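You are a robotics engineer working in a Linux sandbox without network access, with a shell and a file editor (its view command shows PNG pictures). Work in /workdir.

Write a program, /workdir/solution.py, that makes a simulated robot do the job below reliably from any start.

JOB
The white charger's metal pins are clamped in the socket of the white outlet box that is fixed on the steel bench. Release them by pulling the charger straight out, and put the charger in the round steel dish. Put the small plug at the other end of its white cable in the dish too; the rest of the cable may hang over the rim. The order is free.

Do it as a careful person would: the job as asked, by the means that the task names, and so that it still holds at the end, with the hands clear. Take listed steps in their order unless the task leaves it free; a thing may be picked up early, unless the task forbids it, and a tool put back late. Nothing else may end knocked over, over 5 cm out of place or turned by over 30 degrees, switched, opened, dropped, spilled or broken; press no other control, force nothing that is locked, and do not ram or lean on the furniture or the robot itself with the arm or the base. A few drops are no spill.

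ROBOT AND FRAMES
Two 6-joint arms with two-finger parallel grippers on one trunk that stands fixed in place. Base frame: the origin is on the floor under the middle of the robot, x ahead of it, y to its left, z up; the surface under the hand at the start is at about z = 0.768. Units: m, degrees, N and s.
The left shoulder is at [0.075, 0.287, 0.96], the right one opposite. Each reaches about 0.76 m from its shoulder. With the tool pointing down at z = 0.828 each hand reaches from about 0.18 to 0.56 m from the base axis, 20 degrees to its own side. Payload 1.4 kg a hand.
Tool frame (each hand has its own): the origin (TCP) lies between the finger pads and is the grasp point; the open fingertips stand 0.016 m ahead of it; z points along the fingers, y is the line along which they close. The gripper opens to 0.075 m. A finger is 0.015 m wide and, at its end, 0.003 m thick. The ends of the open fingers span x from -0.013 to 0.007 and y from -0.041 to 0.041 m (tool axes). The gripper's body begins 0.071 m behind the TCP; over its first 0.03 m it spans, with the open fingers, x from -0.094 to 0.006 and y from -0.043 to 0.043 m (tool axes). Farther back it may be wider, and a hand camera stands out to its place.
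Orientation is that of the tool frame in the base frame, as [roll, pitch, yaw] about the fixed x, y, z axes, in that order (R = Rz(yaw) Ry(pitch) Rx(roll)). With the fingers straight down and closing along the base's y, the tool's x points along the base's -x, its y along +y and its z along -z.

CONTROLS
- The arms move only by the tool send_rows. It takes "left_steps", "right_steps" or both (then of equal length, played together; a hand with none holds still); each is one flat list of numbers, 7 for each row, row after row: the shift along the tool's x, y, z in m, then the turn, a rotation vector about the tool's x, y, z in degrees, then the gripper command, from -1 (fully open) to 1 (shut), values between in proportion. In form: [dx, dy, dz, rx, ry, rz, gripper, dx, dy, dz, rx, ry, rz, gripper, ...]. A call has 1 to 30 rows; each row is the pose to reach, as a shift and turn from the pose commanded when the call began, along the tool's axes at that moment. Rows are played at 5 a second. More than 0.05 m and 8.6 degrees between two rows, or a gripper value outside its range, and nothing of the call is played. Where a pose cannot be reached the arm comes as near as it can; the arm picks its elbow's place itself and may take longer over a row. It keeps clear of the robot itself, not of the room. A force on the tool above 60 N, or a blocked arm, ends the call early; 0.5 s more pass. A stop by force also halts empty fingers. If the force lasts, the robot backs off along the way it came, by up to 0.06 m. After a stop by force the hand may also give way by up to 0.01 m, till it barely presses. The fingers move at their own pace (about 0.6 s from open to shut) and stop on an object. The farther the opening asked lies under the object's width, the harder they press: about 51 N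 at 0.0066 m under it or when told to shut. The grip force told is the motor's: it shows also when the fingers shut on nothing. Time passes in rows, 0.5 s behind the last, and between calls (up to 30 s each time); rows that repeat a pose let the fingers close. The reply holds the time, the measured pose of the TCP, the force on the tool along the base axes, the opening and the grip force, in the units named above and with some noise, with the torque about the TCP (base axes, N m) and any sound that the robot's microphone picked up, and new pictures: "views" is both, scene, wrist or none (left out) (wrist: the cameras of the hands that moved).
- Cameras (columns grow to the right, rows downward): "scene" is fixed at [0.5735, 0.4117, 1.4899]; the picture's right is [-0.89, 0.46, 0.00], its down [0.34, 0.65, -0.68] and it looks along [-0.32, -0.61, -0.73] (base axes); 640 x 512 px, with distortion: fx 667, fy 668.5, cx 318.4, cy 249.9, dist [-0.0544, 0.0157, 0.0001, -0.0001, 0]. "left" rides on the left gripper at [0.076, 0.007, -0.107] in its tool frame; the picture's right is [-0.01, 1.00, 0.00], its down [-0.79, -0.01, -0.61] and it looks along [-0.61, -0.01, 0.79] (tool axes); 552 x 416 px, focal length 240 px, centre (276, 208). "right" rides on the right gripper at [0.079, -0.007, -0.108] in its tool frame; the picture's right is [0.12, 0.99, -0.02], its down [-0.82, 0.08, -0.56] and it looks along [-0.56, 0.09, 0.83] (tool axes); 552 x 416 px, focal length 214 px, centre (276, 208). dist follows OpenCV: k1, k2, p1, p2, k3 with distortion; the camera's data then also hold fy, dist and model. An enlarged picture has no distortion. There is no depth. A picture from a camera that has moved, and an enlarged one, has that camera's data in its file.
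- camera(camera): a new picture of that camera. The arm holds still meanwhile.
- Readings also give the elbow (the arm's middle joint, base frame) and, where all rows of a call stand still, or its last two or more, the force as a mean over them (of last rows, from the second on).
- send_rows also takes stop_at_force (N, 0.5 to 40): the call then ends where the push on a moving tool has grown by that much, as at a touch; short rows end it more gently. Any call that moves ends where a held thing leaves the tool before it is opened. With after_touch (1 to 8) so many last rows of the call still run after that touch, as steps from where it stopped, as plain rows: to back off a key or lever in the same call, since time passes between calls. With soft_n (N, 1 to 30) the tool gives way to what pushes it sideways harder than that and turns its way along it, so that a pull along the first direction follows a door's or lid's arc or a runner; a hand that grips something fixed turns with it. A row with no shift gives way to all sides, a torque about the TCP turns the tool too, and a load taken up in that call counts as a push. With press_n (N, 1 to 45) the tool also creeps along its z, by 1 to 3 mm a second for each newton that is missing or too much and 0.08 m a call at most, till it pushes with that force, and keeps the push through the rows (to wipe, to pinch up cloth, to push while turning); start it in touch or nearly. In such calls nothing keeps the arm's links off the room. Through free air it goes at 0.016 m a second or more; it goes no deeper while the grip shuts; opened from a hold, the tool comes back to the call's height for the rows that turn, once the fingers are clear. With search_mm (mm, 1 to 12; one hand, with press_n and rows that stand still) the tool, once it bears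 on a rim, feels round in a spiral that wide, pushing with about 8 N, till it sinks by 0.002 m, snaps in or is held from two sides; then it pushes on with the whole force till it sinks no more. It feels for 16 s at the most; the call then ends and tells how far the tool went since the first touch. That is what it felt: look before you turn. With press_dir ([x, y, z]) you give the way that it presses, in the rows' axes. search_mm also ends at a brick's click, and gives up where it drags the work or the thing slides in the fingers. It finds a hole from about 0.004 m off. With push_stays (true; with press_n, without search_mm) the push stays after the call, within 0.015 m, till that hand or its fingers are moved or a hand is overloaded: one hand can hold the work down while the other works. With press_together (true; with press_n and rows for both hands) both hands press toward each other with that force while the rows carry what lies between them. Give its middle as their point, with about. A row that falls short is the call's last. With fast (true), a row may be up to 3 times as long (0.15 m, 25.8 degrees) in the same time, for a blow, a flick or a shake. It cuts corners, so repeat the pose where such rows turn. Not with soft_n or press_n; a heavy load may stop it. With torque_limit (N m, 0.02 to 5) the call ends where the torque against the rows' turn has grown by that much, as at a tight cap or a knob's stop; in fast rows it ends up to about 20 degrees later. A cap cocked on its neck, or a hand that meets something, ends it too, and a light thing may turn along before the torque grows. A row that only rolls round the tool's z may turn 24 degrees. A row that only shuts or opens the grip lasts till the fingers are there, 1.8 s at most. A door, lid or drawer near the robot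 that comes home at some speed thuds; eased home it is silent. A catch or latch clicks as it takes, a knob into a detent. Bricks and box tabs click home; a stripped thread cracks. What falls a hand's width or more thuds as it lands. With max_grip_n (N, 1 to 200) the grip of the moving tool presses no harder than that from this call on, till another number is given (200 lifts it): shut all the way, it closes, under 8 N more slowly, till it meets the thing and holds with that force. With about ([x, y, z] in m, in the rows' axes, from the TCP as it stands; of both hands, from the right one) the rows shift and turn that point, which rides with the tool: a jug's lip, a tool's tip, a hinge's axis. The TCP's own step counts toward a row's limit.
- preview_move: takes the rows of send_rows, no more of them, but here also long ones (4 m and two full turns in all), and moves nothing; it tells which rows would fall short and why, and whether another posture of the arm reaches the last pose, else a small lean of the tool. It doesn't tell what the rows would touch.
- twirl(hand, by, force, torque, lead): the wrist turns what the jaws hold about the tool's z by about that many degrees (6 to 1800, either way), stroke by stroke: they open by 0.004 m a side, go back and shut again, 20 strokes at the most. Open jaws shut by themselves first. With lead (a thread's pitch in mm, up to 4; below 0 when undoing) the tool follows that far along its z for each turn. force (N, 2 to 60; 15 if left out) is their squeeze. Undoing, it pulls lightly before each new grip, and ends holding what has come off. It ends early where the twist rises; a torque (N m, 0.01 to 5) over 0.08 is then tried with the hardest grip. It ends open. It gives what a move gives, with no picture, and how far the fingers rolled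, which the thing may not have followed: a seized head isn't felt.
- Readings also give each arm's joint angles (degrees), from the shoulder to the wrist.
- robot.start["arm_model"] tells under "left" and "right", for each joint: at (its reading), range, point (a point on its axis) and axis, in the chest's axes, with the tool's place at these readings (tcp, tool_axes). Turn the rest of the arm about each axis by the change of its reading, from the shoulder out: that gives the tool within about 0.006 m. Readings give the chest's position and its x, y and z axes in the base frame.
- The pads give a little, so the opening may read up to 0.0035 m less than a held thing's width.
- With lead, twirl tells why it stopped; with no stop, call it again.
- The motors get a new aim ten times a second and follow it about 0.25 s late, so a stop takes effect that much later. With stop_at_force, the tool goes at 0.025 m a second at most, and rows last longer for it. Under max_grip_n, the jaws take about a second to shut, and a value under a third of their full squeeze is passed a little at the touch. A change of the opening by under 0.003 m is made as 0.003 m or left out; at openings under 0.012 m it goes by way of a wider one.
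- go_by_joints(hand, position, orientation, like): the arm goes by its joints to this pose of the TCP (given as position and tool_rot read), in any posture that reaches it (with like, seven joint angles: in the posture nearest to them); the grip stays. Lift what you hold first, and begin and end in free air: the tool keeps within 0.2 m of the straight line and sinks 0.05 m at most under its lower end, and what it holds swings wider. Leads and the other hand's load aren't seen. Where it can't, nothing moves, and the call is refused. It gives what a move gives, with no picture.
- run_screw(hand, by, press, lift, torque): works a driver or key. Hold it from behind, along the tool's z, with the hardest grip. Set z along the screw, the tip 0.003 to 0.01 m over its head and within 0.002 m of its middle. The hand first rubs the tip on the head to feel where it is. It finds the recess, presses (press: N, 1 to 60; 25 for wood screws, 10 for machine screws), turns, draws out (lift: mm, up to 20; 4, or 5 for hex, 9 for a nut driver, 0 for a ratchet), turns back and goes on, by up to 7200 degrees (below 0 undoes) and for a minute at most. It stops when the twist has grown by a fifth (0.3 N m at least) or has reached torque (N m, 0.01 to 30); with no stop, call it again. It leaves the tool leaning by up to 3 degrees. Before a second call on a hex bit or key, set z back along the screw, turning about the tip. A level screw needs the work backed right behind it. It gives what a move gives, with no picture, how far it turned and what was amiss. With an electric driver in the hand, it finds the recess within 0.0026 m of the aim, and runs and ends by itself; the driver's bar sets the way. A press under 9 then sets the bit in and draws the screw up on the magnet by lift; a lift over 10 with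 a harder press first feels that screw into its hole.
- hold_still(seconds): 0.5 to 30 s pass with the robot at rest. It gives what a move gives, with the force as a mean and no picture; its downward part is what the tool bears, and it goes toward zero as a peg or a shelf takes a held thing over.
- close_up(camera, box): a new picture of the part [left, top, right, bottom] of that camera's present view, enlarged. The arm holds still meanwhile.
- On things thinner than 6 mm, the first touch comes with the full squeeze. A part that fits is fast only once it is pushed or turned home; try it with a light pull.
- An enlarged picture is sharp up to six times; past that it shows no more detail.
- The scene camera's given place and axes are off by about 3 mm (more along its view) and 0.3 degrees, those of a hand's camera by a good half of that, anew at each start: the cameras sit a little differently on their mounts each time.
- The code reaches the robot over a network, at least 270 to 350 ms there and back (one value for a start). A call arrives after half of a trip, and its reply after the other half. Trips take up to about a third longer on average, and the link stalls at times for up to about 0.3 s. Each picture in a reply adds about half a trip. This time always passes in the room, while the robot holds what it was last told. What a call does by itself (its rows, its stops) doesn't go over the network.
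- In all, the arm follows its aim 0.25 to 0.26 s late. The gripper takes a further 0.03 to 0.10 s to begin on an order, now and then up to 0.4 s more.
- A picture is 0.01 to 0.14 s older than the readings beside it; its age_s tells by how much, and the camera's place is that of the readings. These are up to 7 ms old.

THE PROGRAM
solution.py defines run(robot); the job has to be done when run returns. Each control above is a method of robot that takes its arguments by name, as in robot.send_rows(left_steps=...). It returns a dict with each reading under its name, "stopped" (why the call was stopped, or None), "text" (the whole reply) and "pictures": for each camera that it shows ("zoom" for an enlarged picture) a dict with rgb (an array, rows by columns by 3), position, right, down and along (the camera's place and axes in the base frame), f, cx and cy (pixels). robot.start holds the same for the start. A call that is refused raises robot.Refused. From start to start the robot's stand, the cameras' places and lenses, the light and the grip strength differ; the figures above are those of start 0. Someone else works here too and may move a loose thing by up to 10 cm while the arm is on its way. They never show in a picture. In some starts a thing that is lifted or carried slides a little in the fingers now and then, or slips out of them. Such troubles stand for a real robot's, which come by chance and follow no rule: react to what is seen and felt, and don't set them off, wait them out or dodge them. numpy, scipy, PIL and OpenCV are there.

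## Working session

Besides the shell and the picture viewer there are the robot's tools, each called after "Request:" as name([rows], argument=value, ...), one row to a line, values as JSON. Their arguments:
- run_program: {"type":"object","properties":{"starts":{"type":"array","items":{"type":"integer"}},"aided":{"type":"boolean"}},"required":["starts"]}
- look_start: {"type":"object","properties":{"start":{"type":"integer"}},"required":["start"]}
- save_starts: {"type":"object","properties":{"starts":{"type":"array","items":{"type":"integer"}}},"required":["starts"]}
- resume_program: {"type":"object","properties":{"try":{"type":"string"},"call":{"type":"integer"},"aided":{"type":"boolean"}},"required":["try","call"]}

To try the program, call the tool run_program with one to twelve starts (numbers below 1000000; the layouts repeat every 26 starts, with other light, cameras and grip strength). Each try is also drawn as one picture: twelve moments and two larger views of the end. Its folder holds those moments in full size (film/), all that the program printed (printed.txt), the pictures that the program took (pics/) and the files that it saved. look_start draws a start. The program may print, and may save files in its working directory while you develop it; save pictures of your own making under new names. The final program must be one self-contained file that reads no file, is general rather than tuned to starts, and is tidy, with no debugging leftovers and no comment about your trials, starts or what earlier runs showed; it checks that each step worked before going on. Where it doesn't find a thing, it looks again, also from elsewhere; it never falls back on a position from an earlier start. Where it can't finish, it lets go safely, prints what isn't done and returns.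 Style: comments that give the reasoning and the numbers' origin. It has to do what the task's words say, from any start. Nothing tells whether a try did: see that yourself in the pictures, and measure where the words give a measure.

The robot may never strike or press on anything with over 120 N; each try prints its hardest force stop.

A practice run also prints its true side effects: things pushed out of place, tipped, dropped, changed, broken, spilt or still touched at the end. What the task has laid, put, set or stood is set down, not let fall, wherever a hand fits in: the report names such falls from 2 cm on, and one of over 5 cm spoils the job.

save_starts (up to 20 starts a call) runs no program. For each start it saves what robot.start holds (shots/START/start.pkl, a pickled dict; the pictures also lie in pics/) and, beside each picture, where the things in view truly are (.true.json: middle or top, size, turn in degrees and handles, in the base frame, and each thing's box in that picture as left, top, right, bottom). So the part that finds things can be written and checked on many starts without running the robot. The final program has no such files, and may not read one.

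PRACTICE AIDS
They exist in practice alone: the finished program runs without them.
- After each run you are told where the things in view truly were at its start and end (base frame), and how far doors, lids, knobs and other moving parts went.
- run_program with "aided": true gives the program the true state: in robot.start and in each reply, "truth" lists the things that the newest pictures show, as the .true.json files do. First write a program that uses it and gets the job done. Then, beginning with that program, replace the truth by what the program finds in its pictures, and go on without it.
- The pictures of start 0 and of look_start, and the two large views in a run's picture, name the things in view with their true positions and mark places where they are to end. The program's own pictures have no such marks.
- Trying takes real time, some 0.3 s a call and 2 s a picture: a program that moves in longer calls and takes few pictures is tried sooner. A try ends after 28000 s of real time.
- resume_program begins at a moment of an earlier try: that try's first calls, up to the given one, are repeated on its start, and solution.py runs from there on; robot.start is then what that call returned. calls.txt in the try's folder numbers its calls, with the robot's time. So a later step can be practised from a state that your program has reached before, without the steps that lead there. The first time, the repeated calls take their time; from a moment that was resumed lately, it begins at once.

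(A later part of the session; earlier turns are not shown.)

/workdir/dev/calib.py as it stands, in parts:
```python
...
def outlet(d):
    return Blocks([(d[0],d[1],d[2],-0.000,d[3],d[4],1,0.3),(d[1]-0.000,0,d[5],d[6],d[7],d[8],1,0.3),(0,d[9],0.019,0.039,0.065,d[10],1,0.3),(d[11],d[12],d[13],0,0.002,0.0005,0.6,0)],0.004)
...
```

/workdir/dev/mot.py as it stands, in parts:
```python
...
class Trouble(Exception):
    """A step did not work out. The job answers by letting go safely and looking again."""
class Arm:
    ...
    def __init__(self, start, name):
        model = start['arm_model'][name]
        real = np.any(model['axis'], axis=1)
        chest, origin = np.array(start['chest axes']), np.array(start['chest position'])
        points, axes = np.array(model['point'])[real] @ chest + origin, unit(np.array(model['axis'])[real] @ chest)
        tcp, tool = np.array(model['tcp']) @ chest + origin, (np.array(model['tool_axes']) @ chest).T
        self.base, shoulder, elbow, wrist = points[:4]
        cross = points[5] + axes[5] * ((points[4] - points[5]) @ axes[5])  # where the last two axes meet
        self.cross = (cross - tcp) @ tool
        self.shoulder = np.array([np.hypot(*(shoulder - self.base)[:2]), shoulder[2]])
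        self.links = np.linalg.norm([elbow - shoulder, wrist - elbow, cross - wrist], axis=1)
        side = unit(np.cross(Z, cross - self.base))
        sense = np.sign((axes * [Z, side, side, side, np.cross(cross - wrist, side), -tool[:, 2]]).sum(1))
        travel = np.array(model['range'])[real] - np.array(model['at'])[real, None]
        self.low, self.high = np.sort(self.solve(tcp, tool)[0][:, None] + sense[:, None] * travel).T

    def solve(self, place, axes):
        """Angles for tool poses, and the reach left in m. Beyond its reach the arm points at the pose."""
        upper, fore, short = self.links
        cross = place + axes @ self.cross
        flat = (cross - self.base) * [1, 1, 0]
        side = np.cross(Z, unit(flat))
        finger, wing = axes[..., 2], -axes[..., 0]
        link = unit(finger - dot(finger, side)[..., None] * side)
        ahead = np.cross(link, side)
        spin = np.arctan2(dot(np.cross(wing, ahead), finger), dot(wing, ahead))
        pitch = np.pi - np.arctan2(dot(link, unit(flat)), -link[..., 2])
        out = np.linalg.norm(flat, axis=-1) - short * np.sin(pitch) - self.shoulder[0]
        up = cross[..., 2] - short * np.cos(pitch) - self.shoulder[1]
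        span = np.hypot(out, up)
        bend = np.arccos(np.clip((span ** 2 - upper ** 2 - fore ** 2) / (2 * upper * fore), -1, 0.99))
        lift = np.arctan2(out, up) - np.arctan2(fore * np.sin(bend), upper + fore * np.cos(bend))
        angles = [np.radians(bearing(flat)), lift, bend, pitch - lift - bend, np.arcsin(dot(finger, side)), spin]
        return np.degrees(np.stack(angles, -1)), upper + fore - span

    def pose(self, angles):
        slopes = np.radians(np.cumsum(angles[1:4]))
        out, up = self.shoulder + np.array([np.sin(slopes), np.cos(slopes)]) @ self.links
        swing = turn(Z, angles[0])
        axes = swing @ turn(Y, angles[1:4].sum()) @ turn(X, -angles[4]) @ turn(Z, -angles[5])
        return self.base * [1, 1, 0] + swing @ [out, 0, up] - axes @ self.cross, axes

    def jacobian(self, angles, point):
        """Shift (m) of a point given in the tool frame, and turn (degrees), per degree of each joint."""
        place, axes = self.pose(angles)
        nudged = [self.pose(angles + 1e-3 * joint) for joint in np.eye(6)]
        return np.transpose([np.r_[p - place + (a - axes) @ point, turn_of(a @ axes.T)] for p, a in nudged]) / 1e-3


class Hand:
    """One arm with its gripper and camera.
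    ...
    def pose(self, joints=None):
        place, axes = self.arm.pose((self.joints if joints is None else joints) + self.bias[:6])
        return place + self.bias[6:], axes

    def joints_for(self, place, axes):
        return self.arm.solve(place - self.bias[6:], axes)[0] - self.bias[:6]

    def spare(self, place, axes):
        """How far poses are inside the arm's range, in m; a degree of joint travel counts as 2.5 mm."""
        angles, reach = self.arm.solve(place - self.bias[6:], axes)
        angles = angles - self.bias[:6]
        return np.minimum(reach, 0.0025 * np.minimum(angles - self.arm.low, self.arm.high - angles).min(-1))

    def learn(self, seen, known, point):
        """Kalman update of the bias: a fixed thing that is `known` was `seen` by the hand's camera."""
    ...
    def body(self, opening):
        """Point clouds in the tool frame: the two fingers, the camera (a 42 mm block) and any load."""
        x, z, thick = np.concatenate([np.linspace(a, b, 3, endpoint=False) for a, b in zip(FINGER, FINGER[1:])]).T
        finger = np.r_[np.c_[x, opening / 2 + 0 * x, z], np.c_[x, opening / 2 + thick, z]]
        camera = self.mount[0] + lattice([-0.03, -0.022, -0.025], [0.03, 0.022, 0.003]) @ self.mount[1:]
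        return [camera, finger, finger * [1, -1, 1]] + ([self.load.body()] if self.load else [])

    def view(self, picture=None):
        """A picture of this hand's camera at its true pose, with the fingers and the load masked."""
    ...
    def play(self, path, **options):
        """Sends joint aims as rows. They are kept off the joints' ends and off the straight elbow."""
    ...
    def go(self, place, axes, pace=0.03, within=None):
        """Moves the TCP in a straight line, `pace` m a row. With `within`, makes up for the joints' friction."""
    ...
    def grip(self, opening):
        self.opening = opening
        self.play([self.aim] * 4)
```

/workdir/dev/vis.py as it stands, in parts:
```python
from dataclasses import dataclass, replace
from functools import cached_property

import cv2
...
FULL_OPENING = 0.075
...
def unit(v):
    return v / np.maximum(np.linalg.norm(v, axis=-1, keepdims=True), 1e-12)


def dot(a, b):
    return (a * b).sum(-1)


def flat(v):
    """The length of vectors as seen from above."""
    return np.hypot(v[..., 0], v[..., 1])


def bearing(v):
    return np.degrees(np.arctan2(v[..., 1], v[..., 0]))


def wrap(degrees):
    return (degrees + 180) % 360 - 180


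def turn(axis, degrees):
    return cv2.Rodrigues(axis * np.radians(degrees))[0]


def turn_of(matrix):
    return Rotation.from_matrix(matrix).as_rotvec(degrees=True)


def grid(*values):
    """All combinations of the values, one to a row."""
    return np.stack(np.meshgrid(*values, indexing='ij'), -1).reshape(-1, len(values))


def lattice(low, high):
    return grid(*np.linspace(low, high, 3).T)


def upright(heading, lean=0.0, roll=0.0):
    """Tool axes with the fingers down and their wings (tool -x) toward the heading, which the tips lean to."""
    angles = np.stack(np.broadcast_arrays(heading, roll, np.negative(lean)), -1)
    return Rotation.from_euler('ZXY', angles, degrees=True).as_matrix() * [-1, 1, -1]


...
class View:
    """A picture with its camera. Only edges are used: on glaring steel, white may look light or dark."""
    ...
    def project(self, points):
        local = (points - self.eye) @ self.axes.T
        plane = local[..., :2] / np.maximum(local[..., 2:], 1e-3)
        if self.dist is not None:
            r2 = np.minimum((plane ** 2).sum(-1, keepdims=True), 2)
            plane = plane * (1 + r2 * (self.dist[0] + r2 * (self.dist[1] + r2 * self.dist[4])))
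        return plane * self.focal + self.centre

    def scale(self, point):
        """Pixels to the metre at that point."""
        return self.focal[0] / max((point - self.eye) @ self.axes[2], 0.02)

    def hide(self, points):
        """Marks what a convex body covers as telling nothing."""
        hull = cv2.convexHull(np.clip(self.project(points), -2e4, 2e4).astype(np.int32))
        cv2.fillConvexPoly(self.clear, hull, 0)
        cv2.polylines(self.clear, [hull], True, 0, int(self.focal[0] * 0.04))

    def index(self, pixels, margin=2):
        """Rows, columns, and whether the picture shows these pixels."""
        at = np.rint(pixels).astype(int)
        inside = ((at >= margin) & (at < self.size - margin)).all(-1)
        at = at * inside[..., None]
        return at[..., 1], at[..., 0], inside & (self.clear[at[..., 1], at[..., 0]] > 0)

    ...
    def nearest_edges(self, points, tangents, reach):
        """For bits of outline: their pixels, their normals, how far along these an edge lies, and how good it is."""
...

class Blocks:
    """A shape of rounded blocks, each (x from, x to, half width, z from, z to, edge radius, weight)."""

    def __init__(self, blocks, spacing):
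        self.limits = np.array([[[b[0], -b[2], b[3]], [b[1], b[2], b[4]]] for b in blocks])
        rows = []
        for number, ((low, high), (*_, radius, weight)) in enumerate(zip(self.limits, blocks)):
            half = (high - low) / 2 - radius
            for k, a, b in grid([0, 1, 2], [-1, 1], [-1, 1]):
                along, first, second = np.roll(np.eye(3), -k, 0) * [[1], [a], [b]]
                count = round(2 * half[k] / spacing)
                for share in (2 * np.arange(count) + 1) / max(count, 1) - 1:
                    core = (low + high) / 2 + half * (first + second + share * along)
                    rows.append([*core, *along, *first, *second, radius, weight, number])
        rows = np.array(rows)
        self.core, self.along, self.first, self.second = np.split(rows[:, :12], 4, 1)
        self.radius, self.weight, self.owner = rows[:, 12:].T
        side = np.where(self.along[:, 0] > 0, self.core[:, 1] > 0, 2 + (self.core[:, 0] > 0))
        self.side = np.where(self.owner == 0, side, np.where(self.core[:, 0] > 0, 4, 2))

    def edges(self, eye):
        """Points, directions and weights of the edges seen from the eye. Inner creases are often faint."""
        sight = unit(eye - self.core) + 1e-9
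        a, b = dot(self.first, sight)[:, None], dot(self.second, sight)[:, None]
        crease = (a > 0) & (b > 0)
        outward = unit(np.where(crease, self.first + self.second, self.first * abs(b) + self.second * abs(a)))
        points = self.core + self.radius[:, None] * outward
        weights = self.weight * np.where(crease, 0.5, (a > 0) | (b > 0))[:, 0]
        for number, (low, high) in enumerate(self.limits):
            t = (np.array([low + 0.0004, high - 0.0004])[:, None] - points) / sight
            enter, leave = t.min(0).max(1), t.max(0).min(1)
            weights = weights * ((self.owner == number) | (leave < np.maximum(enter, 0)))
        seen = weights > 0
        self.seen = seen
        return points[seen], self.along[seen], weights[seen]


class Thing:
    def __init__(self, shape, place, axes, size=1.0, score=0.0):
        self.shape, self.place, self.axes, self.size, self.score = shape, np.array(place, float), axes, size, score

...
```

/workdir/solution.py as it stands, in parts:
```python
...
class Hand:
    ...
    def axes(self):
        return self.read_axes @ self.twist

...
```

```bash
cd /workdir; python3 - <<'EOF'
s=open('/workdir/dev/vis.py').read()
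s=s[:s.index('class Blocks:')]+'''class Blocks:
    """A shape of rounded blocks, each (x from, x to, half width, z from, z to, edge radius, weight)."""

    def __init__(self, blocks, spacing):
        self.limits = np.array([[[b[0], -b[2], b[3]], [b[1], b[2], b[4]]] for b in blocks])
        rows = []
        for number, ((low, high), (*_, radius, weight)) in enumerate(zip(self.limits, blocks)):
            half = (high - low) / 2 - radius
            for k, a, b in grid([0, 1, 2], [-1, 1], [-1, 1]):
                along, first, second = np.roll(np.eye(3), -k, 0) * [[1], [a], [b]]
                count = round(2 * half[k] / spacing)
                for share in (2 * np.arange(count) + 1) / max(count, 1) - 1:
                    core = (low + high) / 2 + half * (first + second + share * along)
                    rows.append([*core, *along, *first, *second, radius, weight, number])
        rows = np.array(rows)
        self.core, self.along, self.first, self.second = np.split(rows[:, :12], 4, 1)
        self.radius, self.weight, self.owner = rows[:, 12:].T

    def edges(self, eye):
        """Points, directions and weights of the edges seen from the eye. Inner creases are often faint."""
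        sight = unit(eye - self.core) + 1e-9
        a, b = dot(self.first, sight)[:, None], dot(self.second, sight)[:, None]
        crease = (a > 0) & (b > 0)
        outward = unit(np.where(crease, self.first + self.second, self.first * abs(b) + self.second * abs(a)))
        points = self.core + self.radius[:, None] * outward
        weights = self.weight * np.where(crease, 0.5, (a > 0) | (b > 0))[:, 0]
        for number, (low, high) in enumerate(self.limits):
            t = (np.array([low + 0.0004, high - 0.0004])[:, None] - points) / sight
            enter, leave = t.min(0).max(1), t.max(0).min(1)
            weights = weights * ((self.owner == number) | (leave < np.maximum(enter, 0)))
        return points[weights > 0], self.along[weights > 0], weights[weights > 0]

    def likeness(self, view, thing):
        return 1.0

    def distance(self, points):
        """From the nearest block; negative inside it."""
        over = np.maximum(self.limits[:, 0] - points[..., None, :], points[..., None, :] - self.limits[:, 1])
        return (np.linalg.norm(np.maximum(over, 0), axis=-1) + np.minimum(over.max(-1), 0)).min(-1)


class CableEnd(Blocks):
    """Charger or plug: the white body (first block), its strain relief toward +x (second), metal toward -x."""

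    def __init__(self, blocks, spacing):
        super().__init__(blocks, spacing)
        self.length, self.width, self.height = np.diff(self.limits[0], axis=0)[0]
        self.body = np.concatenate([lattice(low, high) for low, high in self.limits[:3]])

    def edges(self, eye):
        """Any bundle of lines fits the long sides. So the ends count double, and lines that run on past the
        ends or over the top face count against."""
        points, tangents, weights = super().edges(eye)
        body = abs(points[:, 0]) < self.length / 2 + 1e-6
        sides = body & (tangents[:, 0] > 0)
        beyond = points[sides] + np.copysign(0.65 * self.length, points[sides, :1]) * X
        top = grid(np.linspace(-0.35, 0.35, 5) * self.length, [-self.width / 6, self.width / 6], [self.height])
        return (np.r_[points, beyond, top], np.r_[tangents, tangents[sides], [X] * len(top)],
                np.r_[weights * (1 + (body & ~sides)), -0.7 * weights[sides], [-0.06 * weights[sides].sum()] * len(top)])

    def likeness(self, view, thing):
        """The top of the body and of the strain relief are of one matt plastic: even to within a few percent."""
        top = grid(np.linspace(-0.38, 0.38, 6) * self.length, np.linspace(-0.3, 0.3, 4) * self.width, [self.height])
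        relief = self.limits[1, 1] * [1, 0, 1] - np.linspace(0.002, 0.006, 4)[:, None] * X
        rows, columns, shown = view.index(view.project(thing.to_base(np.r_[top, relief])))
        grey = view.grey[rows, columns]
        return shown.mean() / (1 + (grey.std() / (0.12 * grey.mean() + 1)) ** 2)


class Bowl:
    """The dish at its usual size: rim, floor, and the floor's height over the bench."""

    RADIUS, HEIGHT, FLOOR_RADIUS, FLOOR = 0.074, 0.0415, 0.062, 0.0125

    def edges(self, eye):
        angle = np.linspace(0, 2 * np.pi, 72, endpoint=False)
        ring = np.c_[np.cos(angle), np.sin(angle), 0 * angle]
        floor = ring * self.FLOOR_RADIUS + self.FLOOR * Z
        sight = eye - floor
        seen = flat(floor + sight * (self.HEIGHT - self.FLOOR) / sight[:, 2:]) < self.RADIUS - 0.005
        points = np.r_[ring * self.RADIUS + (self.HEIGHT - 0.001) * Z, floor[seen]]
        return points, np.cross(Z, np.r_[ring, ring[seen]]), np.ones(len(points))

    def likeness(self, view, thing):
        return 1.0

    def distance(self, points):
        """From the sloping wall."""
        wall = np.array([self.RADIUS - self.FLOOR_RADIUS, self.HEIGHT - self.FLOOR])
        off = np.stack([flat(points) - self.FLOOR_RADIUS, points[..., 2] - self.FLOOR], -1)
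        return flat(off - np.clip(off @ wall / (wall @ wall), -0.4, 1)[..., None] * wall) - 0.002


@dataclass
class Thing:
    """A shape at a pose; `place` is on the surface that it stands on."""

    shape: object
    place: np.ndarray
    axes: np.ndarray
    size: float = 1.0
    score: float = 0.0

    def to_base(self, points):
        return self.place + np.multiply(points, self.size) @ self.axes.T

    def to_own(self, points):
        return (points - self.place) @ self.axes / self.size

    def within(self, place, axes):
        """The same thing, told in the frame of that pose."""
        return replace(self, place=(self.place - place) @ axes, axes=axes.T @ self.axes)

    def carried(self, place, axes):
        return replace(self, place=place + axes @ self.place, axes=axes @ self.axes)

    def changed(self, change, pivot):
        """Shifted, turned (radians) about the pivot and enlarged by seven numbers."""
        grown = replace(self, place=(self.place - pivot) * (1 + change[6]), size=self.size * (1 + change[6]))
        return grown.carried(pivot + change[:3], cv2.Rodrigues(change[3:6])[0])

    def distance(self, points):
        return self.shape.distance(self.to_own(points)) * self.size

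    def edges(self, view):
        points, tangents, weights = self.shape.edges(self.to_own(view.eye))
        return self.to_base(points), tangents @ self.axes.T, weights / max(np.maximum(weights, 0).sum(), 1e-9)

    def match(self, view):
        """How well the picture bears the pose out. Up to two fifths of the thing may be out of sight."""
        points, tangents, weights = self.edges(view)
        response, shown = view.response(points, tangents, 1.4)
        return response @ weights / max(shown @ np.maximum(weights, 0), 0.6) * self.shape.likeness(view, self)


def snap(view, thing, pivot, spread, change, slack):
    """Draws the outline onto the nearest edges, by least squares with a shrinking reach."""
    for reach in np.geomspace(max(slack, 2), 1.5, 10):
        points, tangents, weights = thing.changed(change, pivot).edges(view)
        pixels, normal, miss, good = view.nearest_edges(points, tangents, reach)
        pull = np.stack([dot(view.project(points + 1e-4 * axis) - pixels, normal) for axis in (X, Y, Z)], 1) / 1e-4
        lever = points - pivot - change[:3]
        slopes = np.c_[pull, np.cross(lever, pull), dot(lever, pull)]
        weighted = slopes.T * np.maximum(weights, 0) * len(weights) * good / reach ** 2
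        change = change + np.linalg.solve(weighted @ slopes + np.diag(spread ** -2),
                                          weighted @ miss - change / spread ** 2)
    return change


def fit(view, thing, spread, slack, pivot=None, tries=200, keep=1):
    """The best pose near a guess. `spread` is the guess's doubt: shifts in m, turns in degrees, size."""
    pivot = thing.place if pivot is None else pivot
    spread = np.maximum(np.r_[spread[:3], np.radians(spread[3:6]), spread[6]], 1e-5)
    changes = np.random.default_rng(0).normal(size=(tries, 7)) * spread
    changes[0] = 0
    points, tangents, weights = thing.edges(view)
    slack = slack * view.scale(points.mean(0))
    some = slice(None, None, max(len(points) // 100, 1))
    turns = Rotation.from_rotvec(-changes[:, 3:6]).as_matrix()
    moved = pivot + changes[:, None, :3] + (points[some] - pivot) @ turns * (1 + changes[:, 6, None, None])
    scores = view.response(moved, tangents[some] @ turns, slack)[0] @ weights[some]
    found = []
    for change in changes[np.argsort(-scores)[:keep]]:
        change = snap(view, thing, pivot, spread, change, slack)
        found.append(thing.changed(change, pivot))
        found[-1].score = found[-1].match(view) - 0.003 * ((change / spread) ** 2).sum()
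    return max(found, key=lambda one: one.score)


def sweep(view, variants, low, high, step, keep):
    """Slides each variant over a level grid and returns the best poses. The variants share their look-ups,
    which are rounded to the grid and to 15 degrees."""
    middle, count = (low + high) / 2, ((high - low)[:2] / step).astype(int)
    outlines = [replace(variant, place=middle).edges(view) for variant in variants]
    pad = int(max(flat(points - middle).max() for points, _, _ in outlines) / step) + 2
    cells = low + step * grid(*(np.arange(-pad, n + pad) for n in count), [0]).reshape(*(count + 2 * pad), 3)
    slack = 0.7 * step * view.scale(middle)
    layers, best, which = {}, np.full(count, -1, np.float32), np.zeros(count, int)
    for number, (points, tangents, weights) in enumerate(outlines):
        total = np.zeros_like(best)
        ways = np.where(abs(tangents[:, 2]) > 0.7, -1, np.rint(bearing(tangents) / 15) % 12)
        for (i, j, level), way, weight in zip(np.rint((points - middle) / step).astype(int), ways, weights):
            if (level, way) not in layers:
                tangent = Z if way < 0 else turn(Z, 15 * way)[:, 0]
                layers[level, way] = view.response(cells + level * step * Z, tangent, slack)[0]
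            total += float(weight) * layers[level, way][pad + i:, pad + j:][:count[0], :count[1]]
        which[total > best] = number
        best = np.maximum(best, total)
    peaks = np.argwhere(best == cv2.dilate(best, np.ones((5, 5))))
    peaks = peaks[np.argsort(-best[tuple(peaks.T)])[:keep]]
    return [replace(variants[which[i, j]], place=cells[pad + i, pad + j]) for i, j in peaks]


@dataclass
class Kind:
    """How to look for one kind of thing."""

    name: str
    shapes: list
    yaws: range
    sizes: list
    step: float  # of the search grid, m
    detail: float  # pixels to the metre at which it is judged
    spread: list  # for fit
    least: float  # score that counts as found

    def variants(self):
        return [Thing(s, 0 * Z, turn(Z, yaw), size) for s in self.shapes for yaw in self.yaws for size in self.sizes]


# Sizes as measured in enlarged pictures. The outlet's origin is under its face plate, with x out of the socket.
BOX_BLOCKS = [(-0.0595, -0.0085, 0.0455, 0, 0.0975, 0.0025, 1),  # housing
              (-0.0085, 0, 0.0415, 0.0105, 0.094, 0.0015, 1),  # face plate
              (-0.0545, -0.0155, 0.0595, 0, 0.002, 0.0005, 0.6)]  # feet
SEAT = np.array([0.02325, 0, 0.039])  # where the charger's origin is while it is plugged in
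EMPTY_OUTLET = Blocks(BOX_BLOCKS, 0.005)
FULL_OUTLET = Blocks(BOX_BLOCKS + [(0, 0.0465, 0.019, 0.039, 0.065, 0.0045, 1)], 0.005)


def charger_shape(width, height):
    return CableEnd([(-0.02325, 0.02325, width / 2, 0, height, 0.0045, 1),
                     (0.021, 0.0345, 0.003, height / 2 - 0.003, height / 2 + 0.003, 0.0029, 2),
                     (-0.04, -0.02325, 0.003, height / 2 - 0.003, height / 2 + 0.003, 0.001, 0),
                     (0.033, 0.05, 0.0015, height / 2 - 0.002, height / 2 + 0.001, 0.0014, 2)], 0.003)


def plug_shape(width, height):
    return CableEnd([(-0.0104, 0.0104, width / 2, 0, height, 0.0013, 1),
                     (0.009, 0.019, 0.0021, height / 2 - 0.0021, height / 2 + 0.0021, 0.002, 1.3),
                     (-0.0178, -0.0104, width / 2 - 0.0016, 0.002, height - 0.002, 0.001, 0.4),
                     (0.017, 0.034, 0.0015, height / 2 - 0.002, height / 2 + 0.001, 0.0014, 0.8)], 0.0015)


OUTLET = Kind('outlet box', [FULL_OUTLET], range(0, 360, 6), [1], 0.003, 1500, [0.005, 0.005, 0.005, 0, 0, 3, 0], 0.3)
DISH = Kind('dish', [Bowl()], range(1), np.arange(0.9, 1.13, 0.02), 0.002, 1500, [0.002, 0.002, 0.001, 0, 0, 0, 0.015], 0.3)
CHARGER = Kind('charger', [charger_shape(0.038, 0.026), charger_shape(0.026, 0.038)], range(0, 360, 10), [1],
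               0.002, 1500, [0.002, 0.002, 0.002, 3, 3, 4, 0], 0.25)
PLUG = Kind('plug', [plug_shape(0.0114, 0.0064)], range(0, 360, 10), [1],
            0.001, 2400, [0.001, 0.001, 0.001, 3, 3, 4, 0], 0.22)
'''
s=s.replace('from functools import cached_property\n','')
open('/workdir/dev/vis.py','w').write(s)
EOF
cat > dev/t6.py <<'EOF'
import sys,time; sys.path.insert(0,'dev')
exec(open('dev/vis.py').read()); exec(open('dev/mot.py').read())
import pickle
np.set_printoptions(precision=2,suppress=True,linewidth=200)
for run in [f'005_start{s}' for s in (6,13,14,15,25,29)]:
    L=pickle.load(open(f'runs/{run}/log.pkl','rb')); T={}
    for n,a,r in L[:8]: T.update({t['name']:t for t in r.get('truth',[])})
    zs=[r['pictures']['zoom'] for n,a,r in L if n=='close_up']; lev=T['white charger']['centre'][2]-0.052
    for kind,k,name,off,half in ((PLUG,1,'charging plug',-0.005,0.17),(OUTLET,0,'white charger',-0.0205,0.05),(DISH,2,'steel parts dish',0,0.1),(CHARGER,1,'charging plug',1,0.2)):
        t=T[name];B=turn(Z,t['yaw']-90); P=np.r_[t['centre'][:2],lev]; Q=P+B[:,0]*off
        v=View(zs[k]); t0=time.time()
        c=sweep(v,kind.variants(),P-half*(X+Y),P+half*(X+Y),kind.step,12); t1=time.time()
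        f=[fit(v,x,kind.spread,0.7*kind.step) for x in c]
        print(run,kind.name,round(t1-t0,1),round(time.time()-t1,1),' '.join(('*' if np.linalg.norm(b.place-Q)<0.015 and (kind is DISH or b.axes[:,0]@B[:,0]>.9) else '')+f'{i}:{b.score:.2f}' for i,b in sorted(enumerate(f),key=lambda x:-x[1].score)[:5]),(max(f,key=lambda b:b.score).place-Q)*1000)
EOF
OMP_NUM_THREADS=1 python3 dev/t6.py
```

```text
005_start6 plug 2.4 0.5 *0:0.38 8:0.16 10:0.14 5:0.12 11:0.09 [-5.29 11.16  0.05]
005_start6 outlet box 0.5 0.4 *0:0.52 7:0.24 4:0.24 1:0.21 5:0.14 [-4.42  7.85  0.4 ]
005_start6 dish 0.7 0.7 *0:0.61 2:0.17 1:0.15 4:0.15 5:0.15 [-9.54  5.04 -0.2 ]
005_start6 charger 1.9 0.8 1:0.17 8:0.14 9:0.12 10:0.11 11:0.11 [  -35.54 -1129.19     0.04]
005_start13 plug 2.3 0.4 *0:0.38 *4:0.36 5:0.18 6:0.18 1:0.14 [ 2.41  3.82 -0.38]
005_start13 outlet box 0.5 0.4 *0:0.50 *1:0.24 2:0.12 3:0.11 5:0.10 [ 1.34 -0.06 -2.9 ]
005_start13 dish 0.7 0.7 *0:0.64 2:0.34 1:0.15 4:0.15 3:0.14 [0.94 0.31 0.28]
005_start13 charger 1.8 0.5 0:0.32 2:0.29 4:0.27 8:0.22 1:0.20 [-220.23 -840.79   -0.7 ]
005_start14 plug 2.3 0.4 *0:0.29 5:0.17 11:0.14 6:0.12 8:0.08 [-1.53 -5.43 -0.03]
005_start14 outlet box 0.5 0.5 *0:0.53 *1:0.40 5:0.14 4:0.13 9:0.12 [-7.37 -3.55 -4.2 ]
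005_start14 dish 0.7 0.6 *0:0.66 1:0.20 7:0.14 6:0.12 9:0.12 [-2.12 -1.97  0.03]
005_start14 charger 1.9 0.7 0:0.24 3:0.17 1:0.08 6:0.08 4:0.07 [-16.76 799.58   4.29]
005_start15 plug 2.3 0.4 *0:0.37 4:0.18 2:0.18 1:0.14 3:0.14 [-1.6  -0.4  -0.11]
005_start15 outlet box 0.5 0.4 *0:0.62 *1:0.61 2:0.19 4:0.11 6:0.09 [ 2.07  4.06 -3.97]
005_start15 dish 0.7 0.4 *0:0.67 1:0.23 3:0.15 4:0.15 2:0.13 [1.91 2.05 0.04]
005_start15 charger 1.9 0.7 0:0.36 7:0.21 2:0.21 8:0.16 11:0.06 [903.74 298.36   0.7 ]
005_start25 plug 2.3 0.4 *0:0.38 *2:0.33 10:0.21 11:0.19 8:0.12 [-0.44 -1.75 -0.53]
005_start25 outlet box 0.5 0.5 *0:0.53 1:0.15 5:0.13 10:0.13 7:0.12 [ 0.37 -2.62 -2.02]
005_start25 dish 0.7 0.6 *0:0.60 2:0.16 1:0.16 4:0.12 3:0.12 [ 3.36 -4.18  0.09]
005_start25 charger 1.8 0.6 6:0.32 7:0.31 11:0.27 8:0.17 0:0.14 [ 625.05 -623.11    1.26]
005_start29 plug 2.2 0.4 *0:0.36 7:0.22 11:0.18 1:0.17 10:0.13 [-6.75 -1.65 -0.33]
005_start29 outlet box 0.5 0.4 *0:0.51 2:0.13 4:0.11 3:0.11 9:0.10 [-7.03 -8.19 -2.88]
005_start29 dish 0.7 0.6 *0:0.61 1:0.18 2:0.17 6:0.15 3:0.14 [-7.32 -8.23  0.27]
005_start29 charger 1.8 0.4 6:0.20 5:0.17 0:0.16 10:0.11 7:0.09 [ -139.91 -1022.63    -0.13]
```

```bash
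cd /workdir; python3 - <<'EOF'
s=open('/workdir/dev/mot.py').read()
s=s.replace("([self.load.body()] if self.load else [])","([self.load.to_base(self.load.shape.body)] if self.load else [])")
s=s.replace('''        flat = (cross - self.base) * [1, 1, 0]
        side = np.cross(Z, unit(flat))
''','''        side = unit(np.cross(Z, cross - self.base))
''').replace("dot(link, unit(flat))","dot(link, np.cross(side, Z))").replace("np.linalg.norm(flat, axis=-1)","flat(cross - self.base)")
s+='''
    def eased(self, place, axes, pivot):
        """The pose tilted outward about the pivot by as little as brings it well within reach."""
        tilts = np.array([turn(unit(np.cross(place - self.arm.base, Z)), degrees) for degrees in range(0, 56, 2)])
        places, frames = pivot + tilts @ (place - pivot), tilts @ axes
        best = np.minimum(self.spare(places, frames), 0.015).argmax()
        return places[best], frames[best]

    def rise(self, height, pace=0.02):
        """Straight up, till the TCP is that high."""
        place, axes = self.pose(self.aim)
        if place[2] < height - 0.005:
            place = np.r_[place[:2], height]
            self.go(*self.eased(place, axes, place), pace)

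    def touch_down(self, height):
        """Sinks till something carries the hand, which should be with the TCP at about that height.

        The force reading is too rough for this, but the soft arm just stops: 15 mm of aim beyond a touch
        press with some 4 N. Friction can hold it up as long, so a stop that comes early gets 30 mm.
        """
        aims, heights = [self.aim], [self.pose()[0][2]]
        while heights[-1] > height - 0.02:
            place, axes = self.pose(self.aim)
            self.play([self.joints_for(place - 0.005 * Z, axes)])
            aims.append(self.aim)
            heights.append(self.pose()[0][2])
            steps = 3 if heights[-1] < height + 0.008 else 6
            if len(heights) > steps and heights[-1 - steps] - heights[-1] < 0.0013 * steps:
                self.play([aims[-steps]])
                return heights[-1] - height
        raise Trouble('nothing to touch where it was expected')
'''
open('/workdir/dev/mot.py','w').write(s)
EOF
cat > dev/job.py <<'EOF'


# ------------------------------------------------------------------------------------------- the job

BENCH = 0.768  # as told, to within a centimetre; the outlet box then gives the real height
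TIPS = np.array([-0.002, 0, 0.015])  # midway between the fingertips, in the tool frame
SAFE = 0.14  # TCP over the bench at which the whole hand passes over the outlet box
STIFFNESS = np.array([80, 80, 80, 10, 10, 10])  # N m a radian: each joint's torque over its lag
CARRY_LEAN = 15


def shortfall(value, wanted, scale):
    """A cost that sets in where a value falls below what is wanted, and is 1 when `scale` below it."""
    return (np.maximum(wanted - value, 0) / scale) ** 2


class Job:
    def __init__(self, robot):
        self.robot = robot
        self.hands = [Hand(robot, 'left'), Hand(robot, 'right')]
        self.scene = View(robot.start['pictures']['scene'])
        self.bench = BENCH
        self.outlet = self.dish = None
        self.last_seen = {}
        self.plugged = True
        self.left = [PLUG, CHARGER]  # not yet seen to lie in the dish

    # ---- looking

    def close_up(self, point, detail, hand=None):
        """A picture round a point with `detail` pixels to the metre, by the scene camera or a hand's."""
        plain = hand.view() if hand else self.scene
        half = plain.size / 2 / np.clip(detail / plain.scale(point), 1, 6)
        middle = np.clip(plain.project(point), half, plain.size - half)
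        box = np.r_[middle - half, middle + half].astype(int).tolist()
        picture = self.robot.close_up(camera=hand.name if hand else 'scene', box=box)['pictures']['zoom']
        return hand.view(picture) if hand else View(picture)

    def in_dish(self, place):
        return self.dish is not None and flat(place - self.dish.place) < Bowl.RADIUS * self.dish.size - 0.008

    def ground(self, place):
        """The point of the bench, or of the dish's floor, under a place."""
        return np.r_[place[:2], self.bench + Bowl.FLOOR * self.in_dish(place)]

    def search(self, kind, hint, radius, hand=None):
        """Looks outward from the hint, picture by picture, for a thing at the hint's height."""
        spots = hint + grid(*[np.arange(-radius, radius + 0.001, 0.02)] * 2, [0])
        spots = spots[np.argsort(flat(spots - hint))]
        plain = hand.view() if hand else self.scene
        in_reach = np.min([flat(spots - h.arm.base) for h in self.hands], axis=0) < 0.72
        spots = spots[(flat(spots - hint) < radius + 0.01) & in_reach & (spots[:, 0] > 0.18)
                      & plain.index(plain.project(spots))[2]]
        best = None
        while len(spots) and not (best and best.score > 1.4 * kind.least):
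            view = self.close_up(spots[0] + 10 * kind.step * Z, kind.detail, hand)
            if self.outlet:
                for low, high in self.outlet.shape.limits:
                    view.hide(self.outlet.to_base(lattice(low, high)))
            pixels = view.project(spots + 10 * kind.step * Z)
            covered = (abs(pixels - pixels[0]) < view.size / 2 - 30 * kind.step * kind.detail).all(1)
            covered &= flat(spots - spots[0]) < 0.2
            low, high = spots[covered].min(0) - 0.015 * (X + Y), spots[covered].max(0) + 0.015 * (X + Y)
            for guess in sweep(view, kind.variants(), low, high, kind.step, keep=10):
                found = fit(view, guess, kind.spread, 0.7 * kind.step)
                if found.score > (best.score if best else kind.least):
                    best = found
            spots = spots[~covered]
        if best and kind in (PLUG, CHARGER):  # slide it along the line of sight onto what it lies on
            sight = best.place - plain.eye
            best.place = best.place + sight * (self.ground(best.place)[2] - best.place[2]) / sight[2]
        return best

    def park(self, wide=True):
        """Both hands high and out to the sides, or drawn in, to leave the scene camera a free view."""
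        for hand in self.hands:
            side = np.sign(hand.arm.base[1])
            swing = side * (35 if wide else -20)
            place = np.r_[hand.arm.base[:2], 1.0] + turn(Z, swing) @ [0.22, 0, 0]
            if np.linalg.norm(hand.pose()[0] - place) > 0.03:
                hand.rise(self.bench + 0.2)
                hand.go(place, upright(swing), 0.04)

    def hover(self, hand, point, heading=None):
        """Points the fingers at a spot from 0.15 m off, which puts it in the free half of the hand's picture."""
        outward = bearing(point - hand.arm.base)
        axes = upright(outward + (0 if heading is None else np.clip(wrap(heading - outward), -100, 100)))
        place, axes = hand.eased(point + 0.15 * Z, axes, point)
        hand.rise(self.bench + SAFE)
        hand.go(np.r_[place[:2], max(place[2], self.bench + SAFE)], axes, 0.04)

    def nearest_hand(self, place):
        return min(self.hands, key=lambda hand: flat(place - hand.arm.base))

    def find(self, kind, hint):
        """Searches the whole bench: by the scene camera, again with the arms elsewhere, then by each hand's."""
        for wide in (True, False):
            self.park(wide)
            found = self.search(kind, hint, 0.6)
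            if found:
                self.park()
                return found
        for hand in self.hands:
            self.park()
            self.hover(hand, hand.arm.base * [1, 1, 0] + [0, 0, hint[2] + 0.05] + 0.35 * turn(Z, bearing(hint - hand.arm.base))[:, 0])
            found = self.search(kind, hint, 0.3, hand)
            if found:
                self.park()
                return found
        raise Trouble(f'the {kind.name} is nowhere to be seen')

    def look_again(self, kind, thing, hand):
        """Where a loose thing is by now. Someone may have moved it by up to 0.1 m."""
        found = (self.search(kind, thing.place, 0.02, hand) or self.search(kind, thing.place, 0.12)
                 or self.search(kind, thing.place, 0.12, hand))
        if not found:
            raise Trouble(f'lost sight of the {kind.name}')
        return found

    def sight_outlet(self, hand):
        """Corrects the hand's idea of its own pose by a look at the outlet box, which is fixed."""
        middle = np.array([-0.01, 0, 0.06])
        view = self.close_up(self.outlet.to_base(middle), OUTLET.detail, hand)
        spread = np.array([0.008] * 3 + [3.5] * 3 + [0]) * (0.4 if hand.calibrated else 1)
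        seen = fit(view, self.outlet, spread, 0.002, hand.pose()[0], tries=30000, keep=30)
        seen = fit(view, seen, [0.002] * 3 + [2] * 3 + [0], 0.001, seen.to_base(middle), tries=4000, keep=6)
        if seen.score > OUTLET.least:
            hand.learn(seen, self.outlet, middle)
        return seen

    def calibrate(self, hand):
        for swing in (0, 50, -50):
            if not hand.calibrated:
                point = self.outlet.to_base([0, 0, 0.06])
                self.hover(hand, point, bearing(point - hand.arm.base) + swing)
                self.sight_outlet(hand)

    # ---- planning

    def clearance(self, hand, opening, places, frames, others=()):
        """The least room that hand and load leave to the box, the dish's wall and other things, for each pose."""
        points = np.concatenate(hand.body(opening))
        points = places[:, None] + points @ frames.transpose(0, 2, 1)
        return np.min([thing.distance(points).min(1) for thing in (self.outlet, self.dish, *others)], axis=0)

    def choose(self, hand, opening, places, frames, costs, others=()):
        """The cheapest of some poses, with want of reach and of room added to their costs."""
        costs = costs + shortfall(hand.spare(places, frames), 0.022, 0.004)
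        good = np.argsort(costs)[:1000]
        room = self.clearance(hand, opening, places[good], frames[good], others)
        costs = costs[good] + shortfall(room, 0.016, 0.004)
        return costs.min(), places[good[costs.argmin()]], frames[good[costs.argmin()]]

    def resting(self, hand, frames, point, target):
        """TCP places that put a point of the tool over the target, and the fingertips or the load level with it."""
        lowest = (frames[:, 2] @ np.concatenate(hand.body(hand.width if hand.load else 0.012)).T).min(1)
        return np.c_[(target - frames @ point)[:, :2], target[..., 2] - lowest]

    def plan_grasp(self, hand, thing):
        """Across the body, either way round. Far out, the hand has to lean, roll or grip a little askew."""
        flip, askew, lean, roll = grid([0, 180], range(-20, 21, 10), range(-15, 41, 5), range(-24, 25, 3)).T
        frames = upright(bearing(thing.axes[:, 0]) + flip + askew, lean, roll)
        places = self.resting(hand, frames, TIPS - thing.shape.height / 2 * Z, thing.place)
        over_dish = self.dish.place + 0.03 * Z
        there = hand.eased(over_dish, upright(bearing(over_dish - hand.arm.base)), over_dish)[1]
        lean_there = np.degrees(np.arccos(-there[2, 2]))  # gripped with this lean, it will arrive level
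        costs = (askew / 9) ** 2 + (roll / 7) ** 2 + ((lean - lean_there) / 20) ** 2 + shortfall(-lean_there, -40, 3)
        others = [t for kind, t in self.last_seen.items() if kind is CHARGER and t.shape is not thing.shape]
        return self.choose(hand, thing.shape.width + 0.022, places, frames, costs, others)

    def plan_set_down(self, hand, kind, trail):
        """In the dish, level, with the cable leading out toward `trail`, where the rest of it lies.

        The stiff cable lifts an end that lies near the rim which it crosses, so the plug goes beyond the
        middle. Both go somewhat to one side, to leave room for the other.
        """
        heading, lean, roll, side = grid(range(0, 360, 10), range(-15, 46, 5), range(-20, 21, 5), [-1, 1]).T
        frames = upright(heading, lean, roll)
        lying = frames @ hand.load.axes
        cable = unit(lying[:, :, 0] * [1, 1, 0])
        beyond, aside = (0.02, 0.02) if kind is PLUG else (0.004, 0.013)
        targets = self.ground(self.dish.place) - beyond * cable + aside * side[:, None] * np.cross(Z, cable)
        tilt = np.degrees(np.arccos(np.minimum(lying[:, 2, 2], 1)))
        costs = (tilt / (14 if kind is PLUG else 7)) ** 2 + (wrap(bearing(cable) - bearing(trail - self.dish.place)) / 45) ** 2
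        other = self.last_seen.get(CHARGER if kind is PLUG else PLUG)
        if other:
            costs -= 30 * (flat(targets - other.place) - flat(self.dish.place - other.place))
        places = self.resting(hand, frames, hand.load.place, targets)
        return self.choose(hand, hand.load.shape.width + 0.012, places, frames, costs, [other] if kind is PLUG else [])

    # ---- handling

    def shut_on(self, hand, thing):
        before = hand.joints
        held = thing.within(*hand.pose())
        hand.grip(0)
        if abs(hand.width - thing.shape.width + 0.001) > 0.004:
            raise Trouble(f'the fingers shut to {hand.width:.4f} m, not on the {thing.shape.width:.4f} m wide body')
        # The fingers have centred and squared it, or, where it is fixed, it has done so with them.
        across = held.axes[:, 1] * np.sign(held.axes[1, 1])
        hand.load = replace(held, place=held.place * [1, 0, 1], axes=cv2.Rodrigues(np.cross(across, Y))[0] @ held.axes)
        hand.play([hand.aim + hand.joints - before])

    def pick_up(self, kind):
        """Takes a loose plug or charger off the bench, with the fingertips resting beside it."""
        thing = self.last_seen[kind]
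        hand = min(self.hands, key=lambda h: self.plan_grasp(h, thing)[0])
        self.calibrate(hand)
        hand.opening = FULL_OPENING
        for height in (None, 0.045, 0.02):
            for _ in range(3):
                cost, place, axes = self.plan_grasp(hand, thing)
                if cost > 40:
                    raise Trouble(f'no hand can get at the {kind.name}')
                if height is None:
                    self.hover(hand, thing.place, bearing(-axes[:, 0]))
                    before, thing = thing, self.look_again(kind, thing, hand)
                    self.last_seen[kind] = thing
                    if flat(thing.place - before.place) < 0.025:
                        break
                else:
                    break
            if height == 0.045:
                above = np.r_[place[:2], self.bench + SAFE - 0.02]
                hand.opening = thing.shape.width + 0.022
                hand.go(*hand.eased(above, axes, above))
                hand.go(place + height * Z, axes, 0.02)
                thing = self.look_again(kind, thing, hand)
            if height == 0.02:
                hand.go(place + height * Z, axes, 0.01, within=0.003)
        print('touch', hand.touch_down(place[2]))
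        self.shut_on(hand, replace(thing, place=thing.place + (hand.pose()[0][2] - place[2]) * Z))
        return hand

    def unplug(self):
        """Grips the charger by its sides, the fingers' wings turned away from the box, and pulls it out."""
        charger = self.last_seen[CHARGER]
        out = self.outlet.axes[:, 0]
        place = self.outlet.to_base([0.03, 0, 0.058])  # the fingertips end 3 mm above the charger's underside
        leans = np.arange(0, 17, 2)
        plans = []
        for hand in self.hands:
            far = shortfall(-flat(self.dish.place - hand.arm.base), -0.45, 0.1)
            plans.append(self.choose(hand, 0.06, np.tile(place, (len(leans), 1)), upright(bearing(out), leans),
                                     ((leans - 4) / 8) ** 2 + far))
        hand, (_, _, axes) = min(zip(self.hands, plans), key=lambda pair: pair[1][0])
        hand.opening = FULL_OPENING
        self.calibrate(hand)
        self.hover(hand, place, bearing(out))
        hand.opening = 0.06
        for ahead, above in ((0.02, 0.07), (0.01, 0.035)):
            near = place + ahead * out + above * Z
            hand.go(*hand.eased(near, axes, near), 0.02, within=0.004)
            self.sight_outlet(hand)
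        hand.go(place + 0.004 * out, axes, 0.01)
        hand.go(place, axes, within=0.0015)
        self.shut_on(hand, charger)
        self.pull(hand, out)
        self.plugged = False
        self.outlet.shape = EMPTY_OUTLET
        clear = place + 0.06 * out + 0.01 * Z
        hand.go(*hand.eased(clear, axes, clear), 0.015)
        return hand

    def pull(self, hand, out):
        """Tugs along the pins, each time a little harder.

        Just aiming the soft arm farther out would bend its wrist and cock the pins in their slots. So each
        joint's aim leads by just the torque that a pure force along the pins asks of it. Such a lead is long,
        and the hand would fly all of it when the pins let go; so it is taken back at once after each peak,
        down to a lead of 0.04 m, which keeps the 0.017 m pins from springing back at the socket.
        """
        start, rest = hand.pose()[0], hand.aim
        centre = hand.load.to_base(hand.load.shape.height / 2 * Z)
        levers = np.degrees(out @ hand.arm.jacobian(hand.joints + hand.bias[:6], centre)[:3])
        lead = np.degrees(levers / STIFFNESS)  # degrees a newton
        gentle = 0.04 / (levers ** 2 / STIFFNESS).sum()
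        hand.play([rest + lead * force for force in np.linspace(0, gentle, 5)])
        for peak in np.arange(gentle + 3, 45, 3):
            if (hand.pose()[0] - start) @ out > 0.022:
                return
            forces = [*np.arange(gentle, peak - 1, 3), *np.arange(peak, gentle, -12), gentle, gentle]
            hand.play([rest + lead * force for force in forces], fast=True)
            print('tug', round(peak), hand.reply.get('heard'), end=' ')
        raise Trouble('the charger does not come out')

    def carry(self, hand, place, axes):
        """Takes the load over a place, as low as the dish's rim, or the box if that is in the way, allows."""
        start, turned = hand.pose()
        shares = np.linspace(0, 1, 20)[:, None]
        frames = np.array([hand.pose(q)[1] for q in hand.aim + shares * (hand.joints_for(place, axes) - hand.aim)])
        for height in (Bowl.HEIGHT * self.dish.size + 0.018, 0.12):
            places = self.resting(hand, frames, 0 * Z, (start + shares * (place - start)) * [1, 1, 0] + (self.bench + height) * Z)
            if self.clearance(hand, hand.width, places, frames).min() > 0.012:
                break
        hand.rise(places[:, 2].max(), 0.012)
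        above = np.r_[place[:2], places[:, 2].max()]
        hand.go(*hand.eased(above, axes, above), 0.015)

    def set_down(self, hand, place, axes):
        hand.go(place + 0.02 * Z, axes, 0.01, within=0.005)
        if hand.width < hand.load.shape.width / 4:
            raise Trouble('the fingers are empty')
        print('touch', hand.touch_down(place[2]))
        self.release(hand)

    def release(self, hand):
        kind = CHARGER if hand.load.shape in CHARGER.shapes else PLUG
        self.last_seen[kind] = hand.load.carried(*hand.pose())
        hand.load = None
        hand.grip(hand.width + 0.013)
        hand.rise(self.bench + SAFE, 0.012)

    def deliver(self, hand, kind):
        trail = self.last_seen[kind].to_base([0.15, 0, 0])
        for _ in range(4):
            cost, place, axes = self.plan_set_down(hand, kind, trail)
            print('set', kind.name, round(cost, 1))
            if cost > 20:  # out of this hand's reach: it goes on the bench, for the other one
                return self.put_aside(hand)
            self.carry(hand, place, axes)
            before, self.dish = self.dish, self.look_again(DISH, self.dish, hand)
            if flat(self.dish.place - before.place) < 0.015:
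                return self.set_down(hand, place + (self.dish.place - before.place) * [1, 1, 0], axes)
        raise Trouble('the dish does not stay put')

    def put_aside(self, hand):
        place, axes = hand.pose()
        self.set_down(hand, self.resting(hand, axes[None], 0 * Z, self.ground(place))[0], axes)

    def let_go(self):
        for hand in self.hands:
            if hand.load and hand.width > 0.002 and not (self.plugged and hand.load.shape in CHARGER.shapes):
                self.put_aside(hand)
            elif hand.load:
                self.release(hand)
            elif hand.opening == 0:
                hand.grip(hand.width + 0.02)

    def check(self):
        """Looks into the dish from above, and lists what is not seen there."""
        hand = self.nearest_hand(self.dish.place)
        if any(h is not hand and flat(h.pose()[0] - h.arm.base) > 0.25 for h in self.hands):
            self.park()
        hand.opening = FULL_OPENING
        self.left = []
        for kind in (PLUG, CHARGER):
            found = None
            if kind in self.last_seen and self.in_dish(self.last_seen[kind].place):
                self.hover(hand, self.ground(self.dish.place))
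                found = self.search(kind, self.ground(self.dish.place), 0.06, hand)
            if found and self.in_dish(found.place):
                self.last_seen[kind] = found
            else:
                self.left.append(kind)

    def move(self, kind):
        self.dish = self.find(DISH, (self.dish or self.outlet).place * [1, 1, 0] + self.bench * Z)
        if kind is CHARGER and self.plugged:
            hand = self.unplug()
        else:
            hint = self.last_seen[kind].place if kind in self.last_seen else (self.outlet.to_base(0.2 * X) + self.dish.place) / 2
            self.last_seen[kind] = self.find(kind, self.ground(hint))
            if self.in_dish(self.last_seen[kind].place):
                return self.left.remove(kind)
            hand = self.pick_up(kind)
        self.deliver(hand, kind)
        self.check()

    def do(self):
        self.outlet = self.find(OUTLET, np.array([0.4, 0.05, BENCH]))
        for _ in range(2):
            view = self.close_up(self.outlet.to_base(0.05 * Z), 2 * OUTLET.detail) if _ == 0 else view
            self.outlet = fit(view, self.outlet, OUTLET.spread, 0.001)
        self.bench = self.outlet.place[2]
        self.last_seen[CHARGER] = Thing(CHARGER.shapes[0], self.outlet.to_base(SEAT), self.outlet.axes)
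        for _ in range(8):
            if not self.left:
                break
            try:
                self.move(self.left[0])
            except (Trouble, self.robot.Refused) as trouble:
                print(f'With the {self.left[0].name}: {trouble}.')
                self.let_go()
        self.park()


def run(robot):
    job = Job(robot)
    job.do()
    print('left:', [kind.name for kind in job.left])
EOF
cat > dev/hook.py <<'EOF'


import pickle as _pickle, traceback as _tb, time as _time
np.set_printoptions(precision=1, suppress=True, linewidth=200)
_out=[]; _looks=[]
_print=print
def print(*a, **k):
    _out.append(' '.join(str(round(x,4)) if isinstance(x,float) else str(x) for x in a)+k.get('end','\n'))
    if str(a[0])[:1].isupper(): _print(len(_R.log)-1,*a)
class _Logged:
    def __init__(s, robot):
        s._r = robot; s.start = robot.start; s.Refused = robot.Refused; s.log = [('start', {}, robot.start)]
        s.T = {t['name']: t for t in robot.start.get('truth', [])}
    def __getattr__(s, name):
        def call(**k):
            r = getattr(s._r, name)(**k); s.log.append((name, k, r)); s.T.update({t['name']: t for t in r.get('truth', [])})
            if r.get('stopped'): print('   STOP', len(s.log) - 1, r['stopped'])
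            if r.get('heard'): print('   heard', len(s.log) - 1, r['heard'])
            return r
        return call
_NAMES={'plug':('charging plug',-0.005,0.0035),'outlet box':('white charger',-0.0205,0.052),'charger':('white charger',0.003,0.013),'dish':('steel parts dish',0,0.021)}
def _err(name,f):
    n,off,dz=_NAMES[name]; t=_R.T.get(n)
    if not t: return '' if not f else f'at {f.place*1000} yaw {bearing(f.axes[:,0]):.0f}'
    if not f: return f"true {t['centre']} {t['yaw']} tilt {t['tilt']}"
    B=turn(Z,t['yaw']-90)
    return f"err {(f.place-(np.array(t['centre'])+B[:,0]*off-dz*Z))*1000} yaw {0 if name=='dish' else wrap(bearing(f.axes[:,0])-t['yaw']+90):.0f} tilt {t['tilt']}"
def _wrap(cls,name,after):
    old=getattr(cls,name)
    def new(s,*a,**k):
        n=len(_R.log); r=old(s,*a,**k); after(s,r,n,*a,**k); return r
    setattr(cls,name,new)
_wrap(Job,'search',lambda s,r,n,kind,hint,radius,hand=None,**k: print(f'{n}-{len(_R.log)-1} search',kind.name,radius,hand.name if hand else 'scene',r and round(float(r.score),2),_err(kind.name,r)))
_wrap(Job,'sight_outlet',lambda s,r,n,hand,*a: print(n,'sight',hand.name,round(float(r.score),2),hand.bias[:6],hand.bias[6:]*1000,'miss',(r.to_base([0,0,.06])-s.outlet.to_base([0,0,.06]))*1000,turn_of(r.axes@s.outlet.axes.T),'box',_err('outlet box',s.outlet)))
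_wrap(Job,'shut_on',lambda s,r,n,hand,*a: print(n,'shut',hand.name,hand.width,'hd/roll/lean',Rotation.from_matrix(hand.pose()[1]*[-1,1,-1]).as_euler('ZXY',degrees=True)*[1,1,-1]))
_wrap(Hand,'touch_down',lambda s,r,n,height,*a: print(n,'touch_down',len(_R.log)-n,round(float(s.pose()[0][2]-height)*1000,1),'hd/roll/lean',Rotation.from_matrix(s.pose()[1]*[-1,1,-1]).as_euler('ZXY',degrees=True)*[1,1,-1]))
_sweep=sweep
def sweep(view,variants,low,high,step,keep):
    kind=[k for k in (PLUG,CHARGER,DISH,OUTLET) if any(variants[0].shape is x for x in k.shapes)][0]
    _looks.append((len(_R.log)-1,kind.name,view.eye,view.axes,np.packbits(view.clear),low,high,dict(_R.T)))
    return _sweep(view,variants,low,high,step,keep)
_run = run
def run(robot):
    global _R
    _R = _Logged(robot); _out.clear(); _looks.clear(); t=_time.process_time()
    try:
        _run(_R)
    finally:
        _print('cpu',round(_time.process_time()-t))
        open('trace.txt','w').write(''.join(_out))
        _pickle.dump(_R.log, open('log.pkl', 'wb')); _pickle.dump(_looks, open('looks.pkl', 'wb'))
EOF
cat > dev/mk.sh <<'EOF'
cd /workdir; cat dev/vis.py dev/mot.py dev/job.py > dev/final.py; cat dev/final.py dev/hook.py > solution.py; python3 -c "import solution"; rm -rf __pycache__
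EOF
sed -i "s/print('touch', hand.touch_down(place\[2\]))/hand.touch_down(place[2])/" dev/job.py; sh dev/mk.sh; df -h . | tail -1
```

```text
/dev/vda        252G  1.8G   80G   3% /
```

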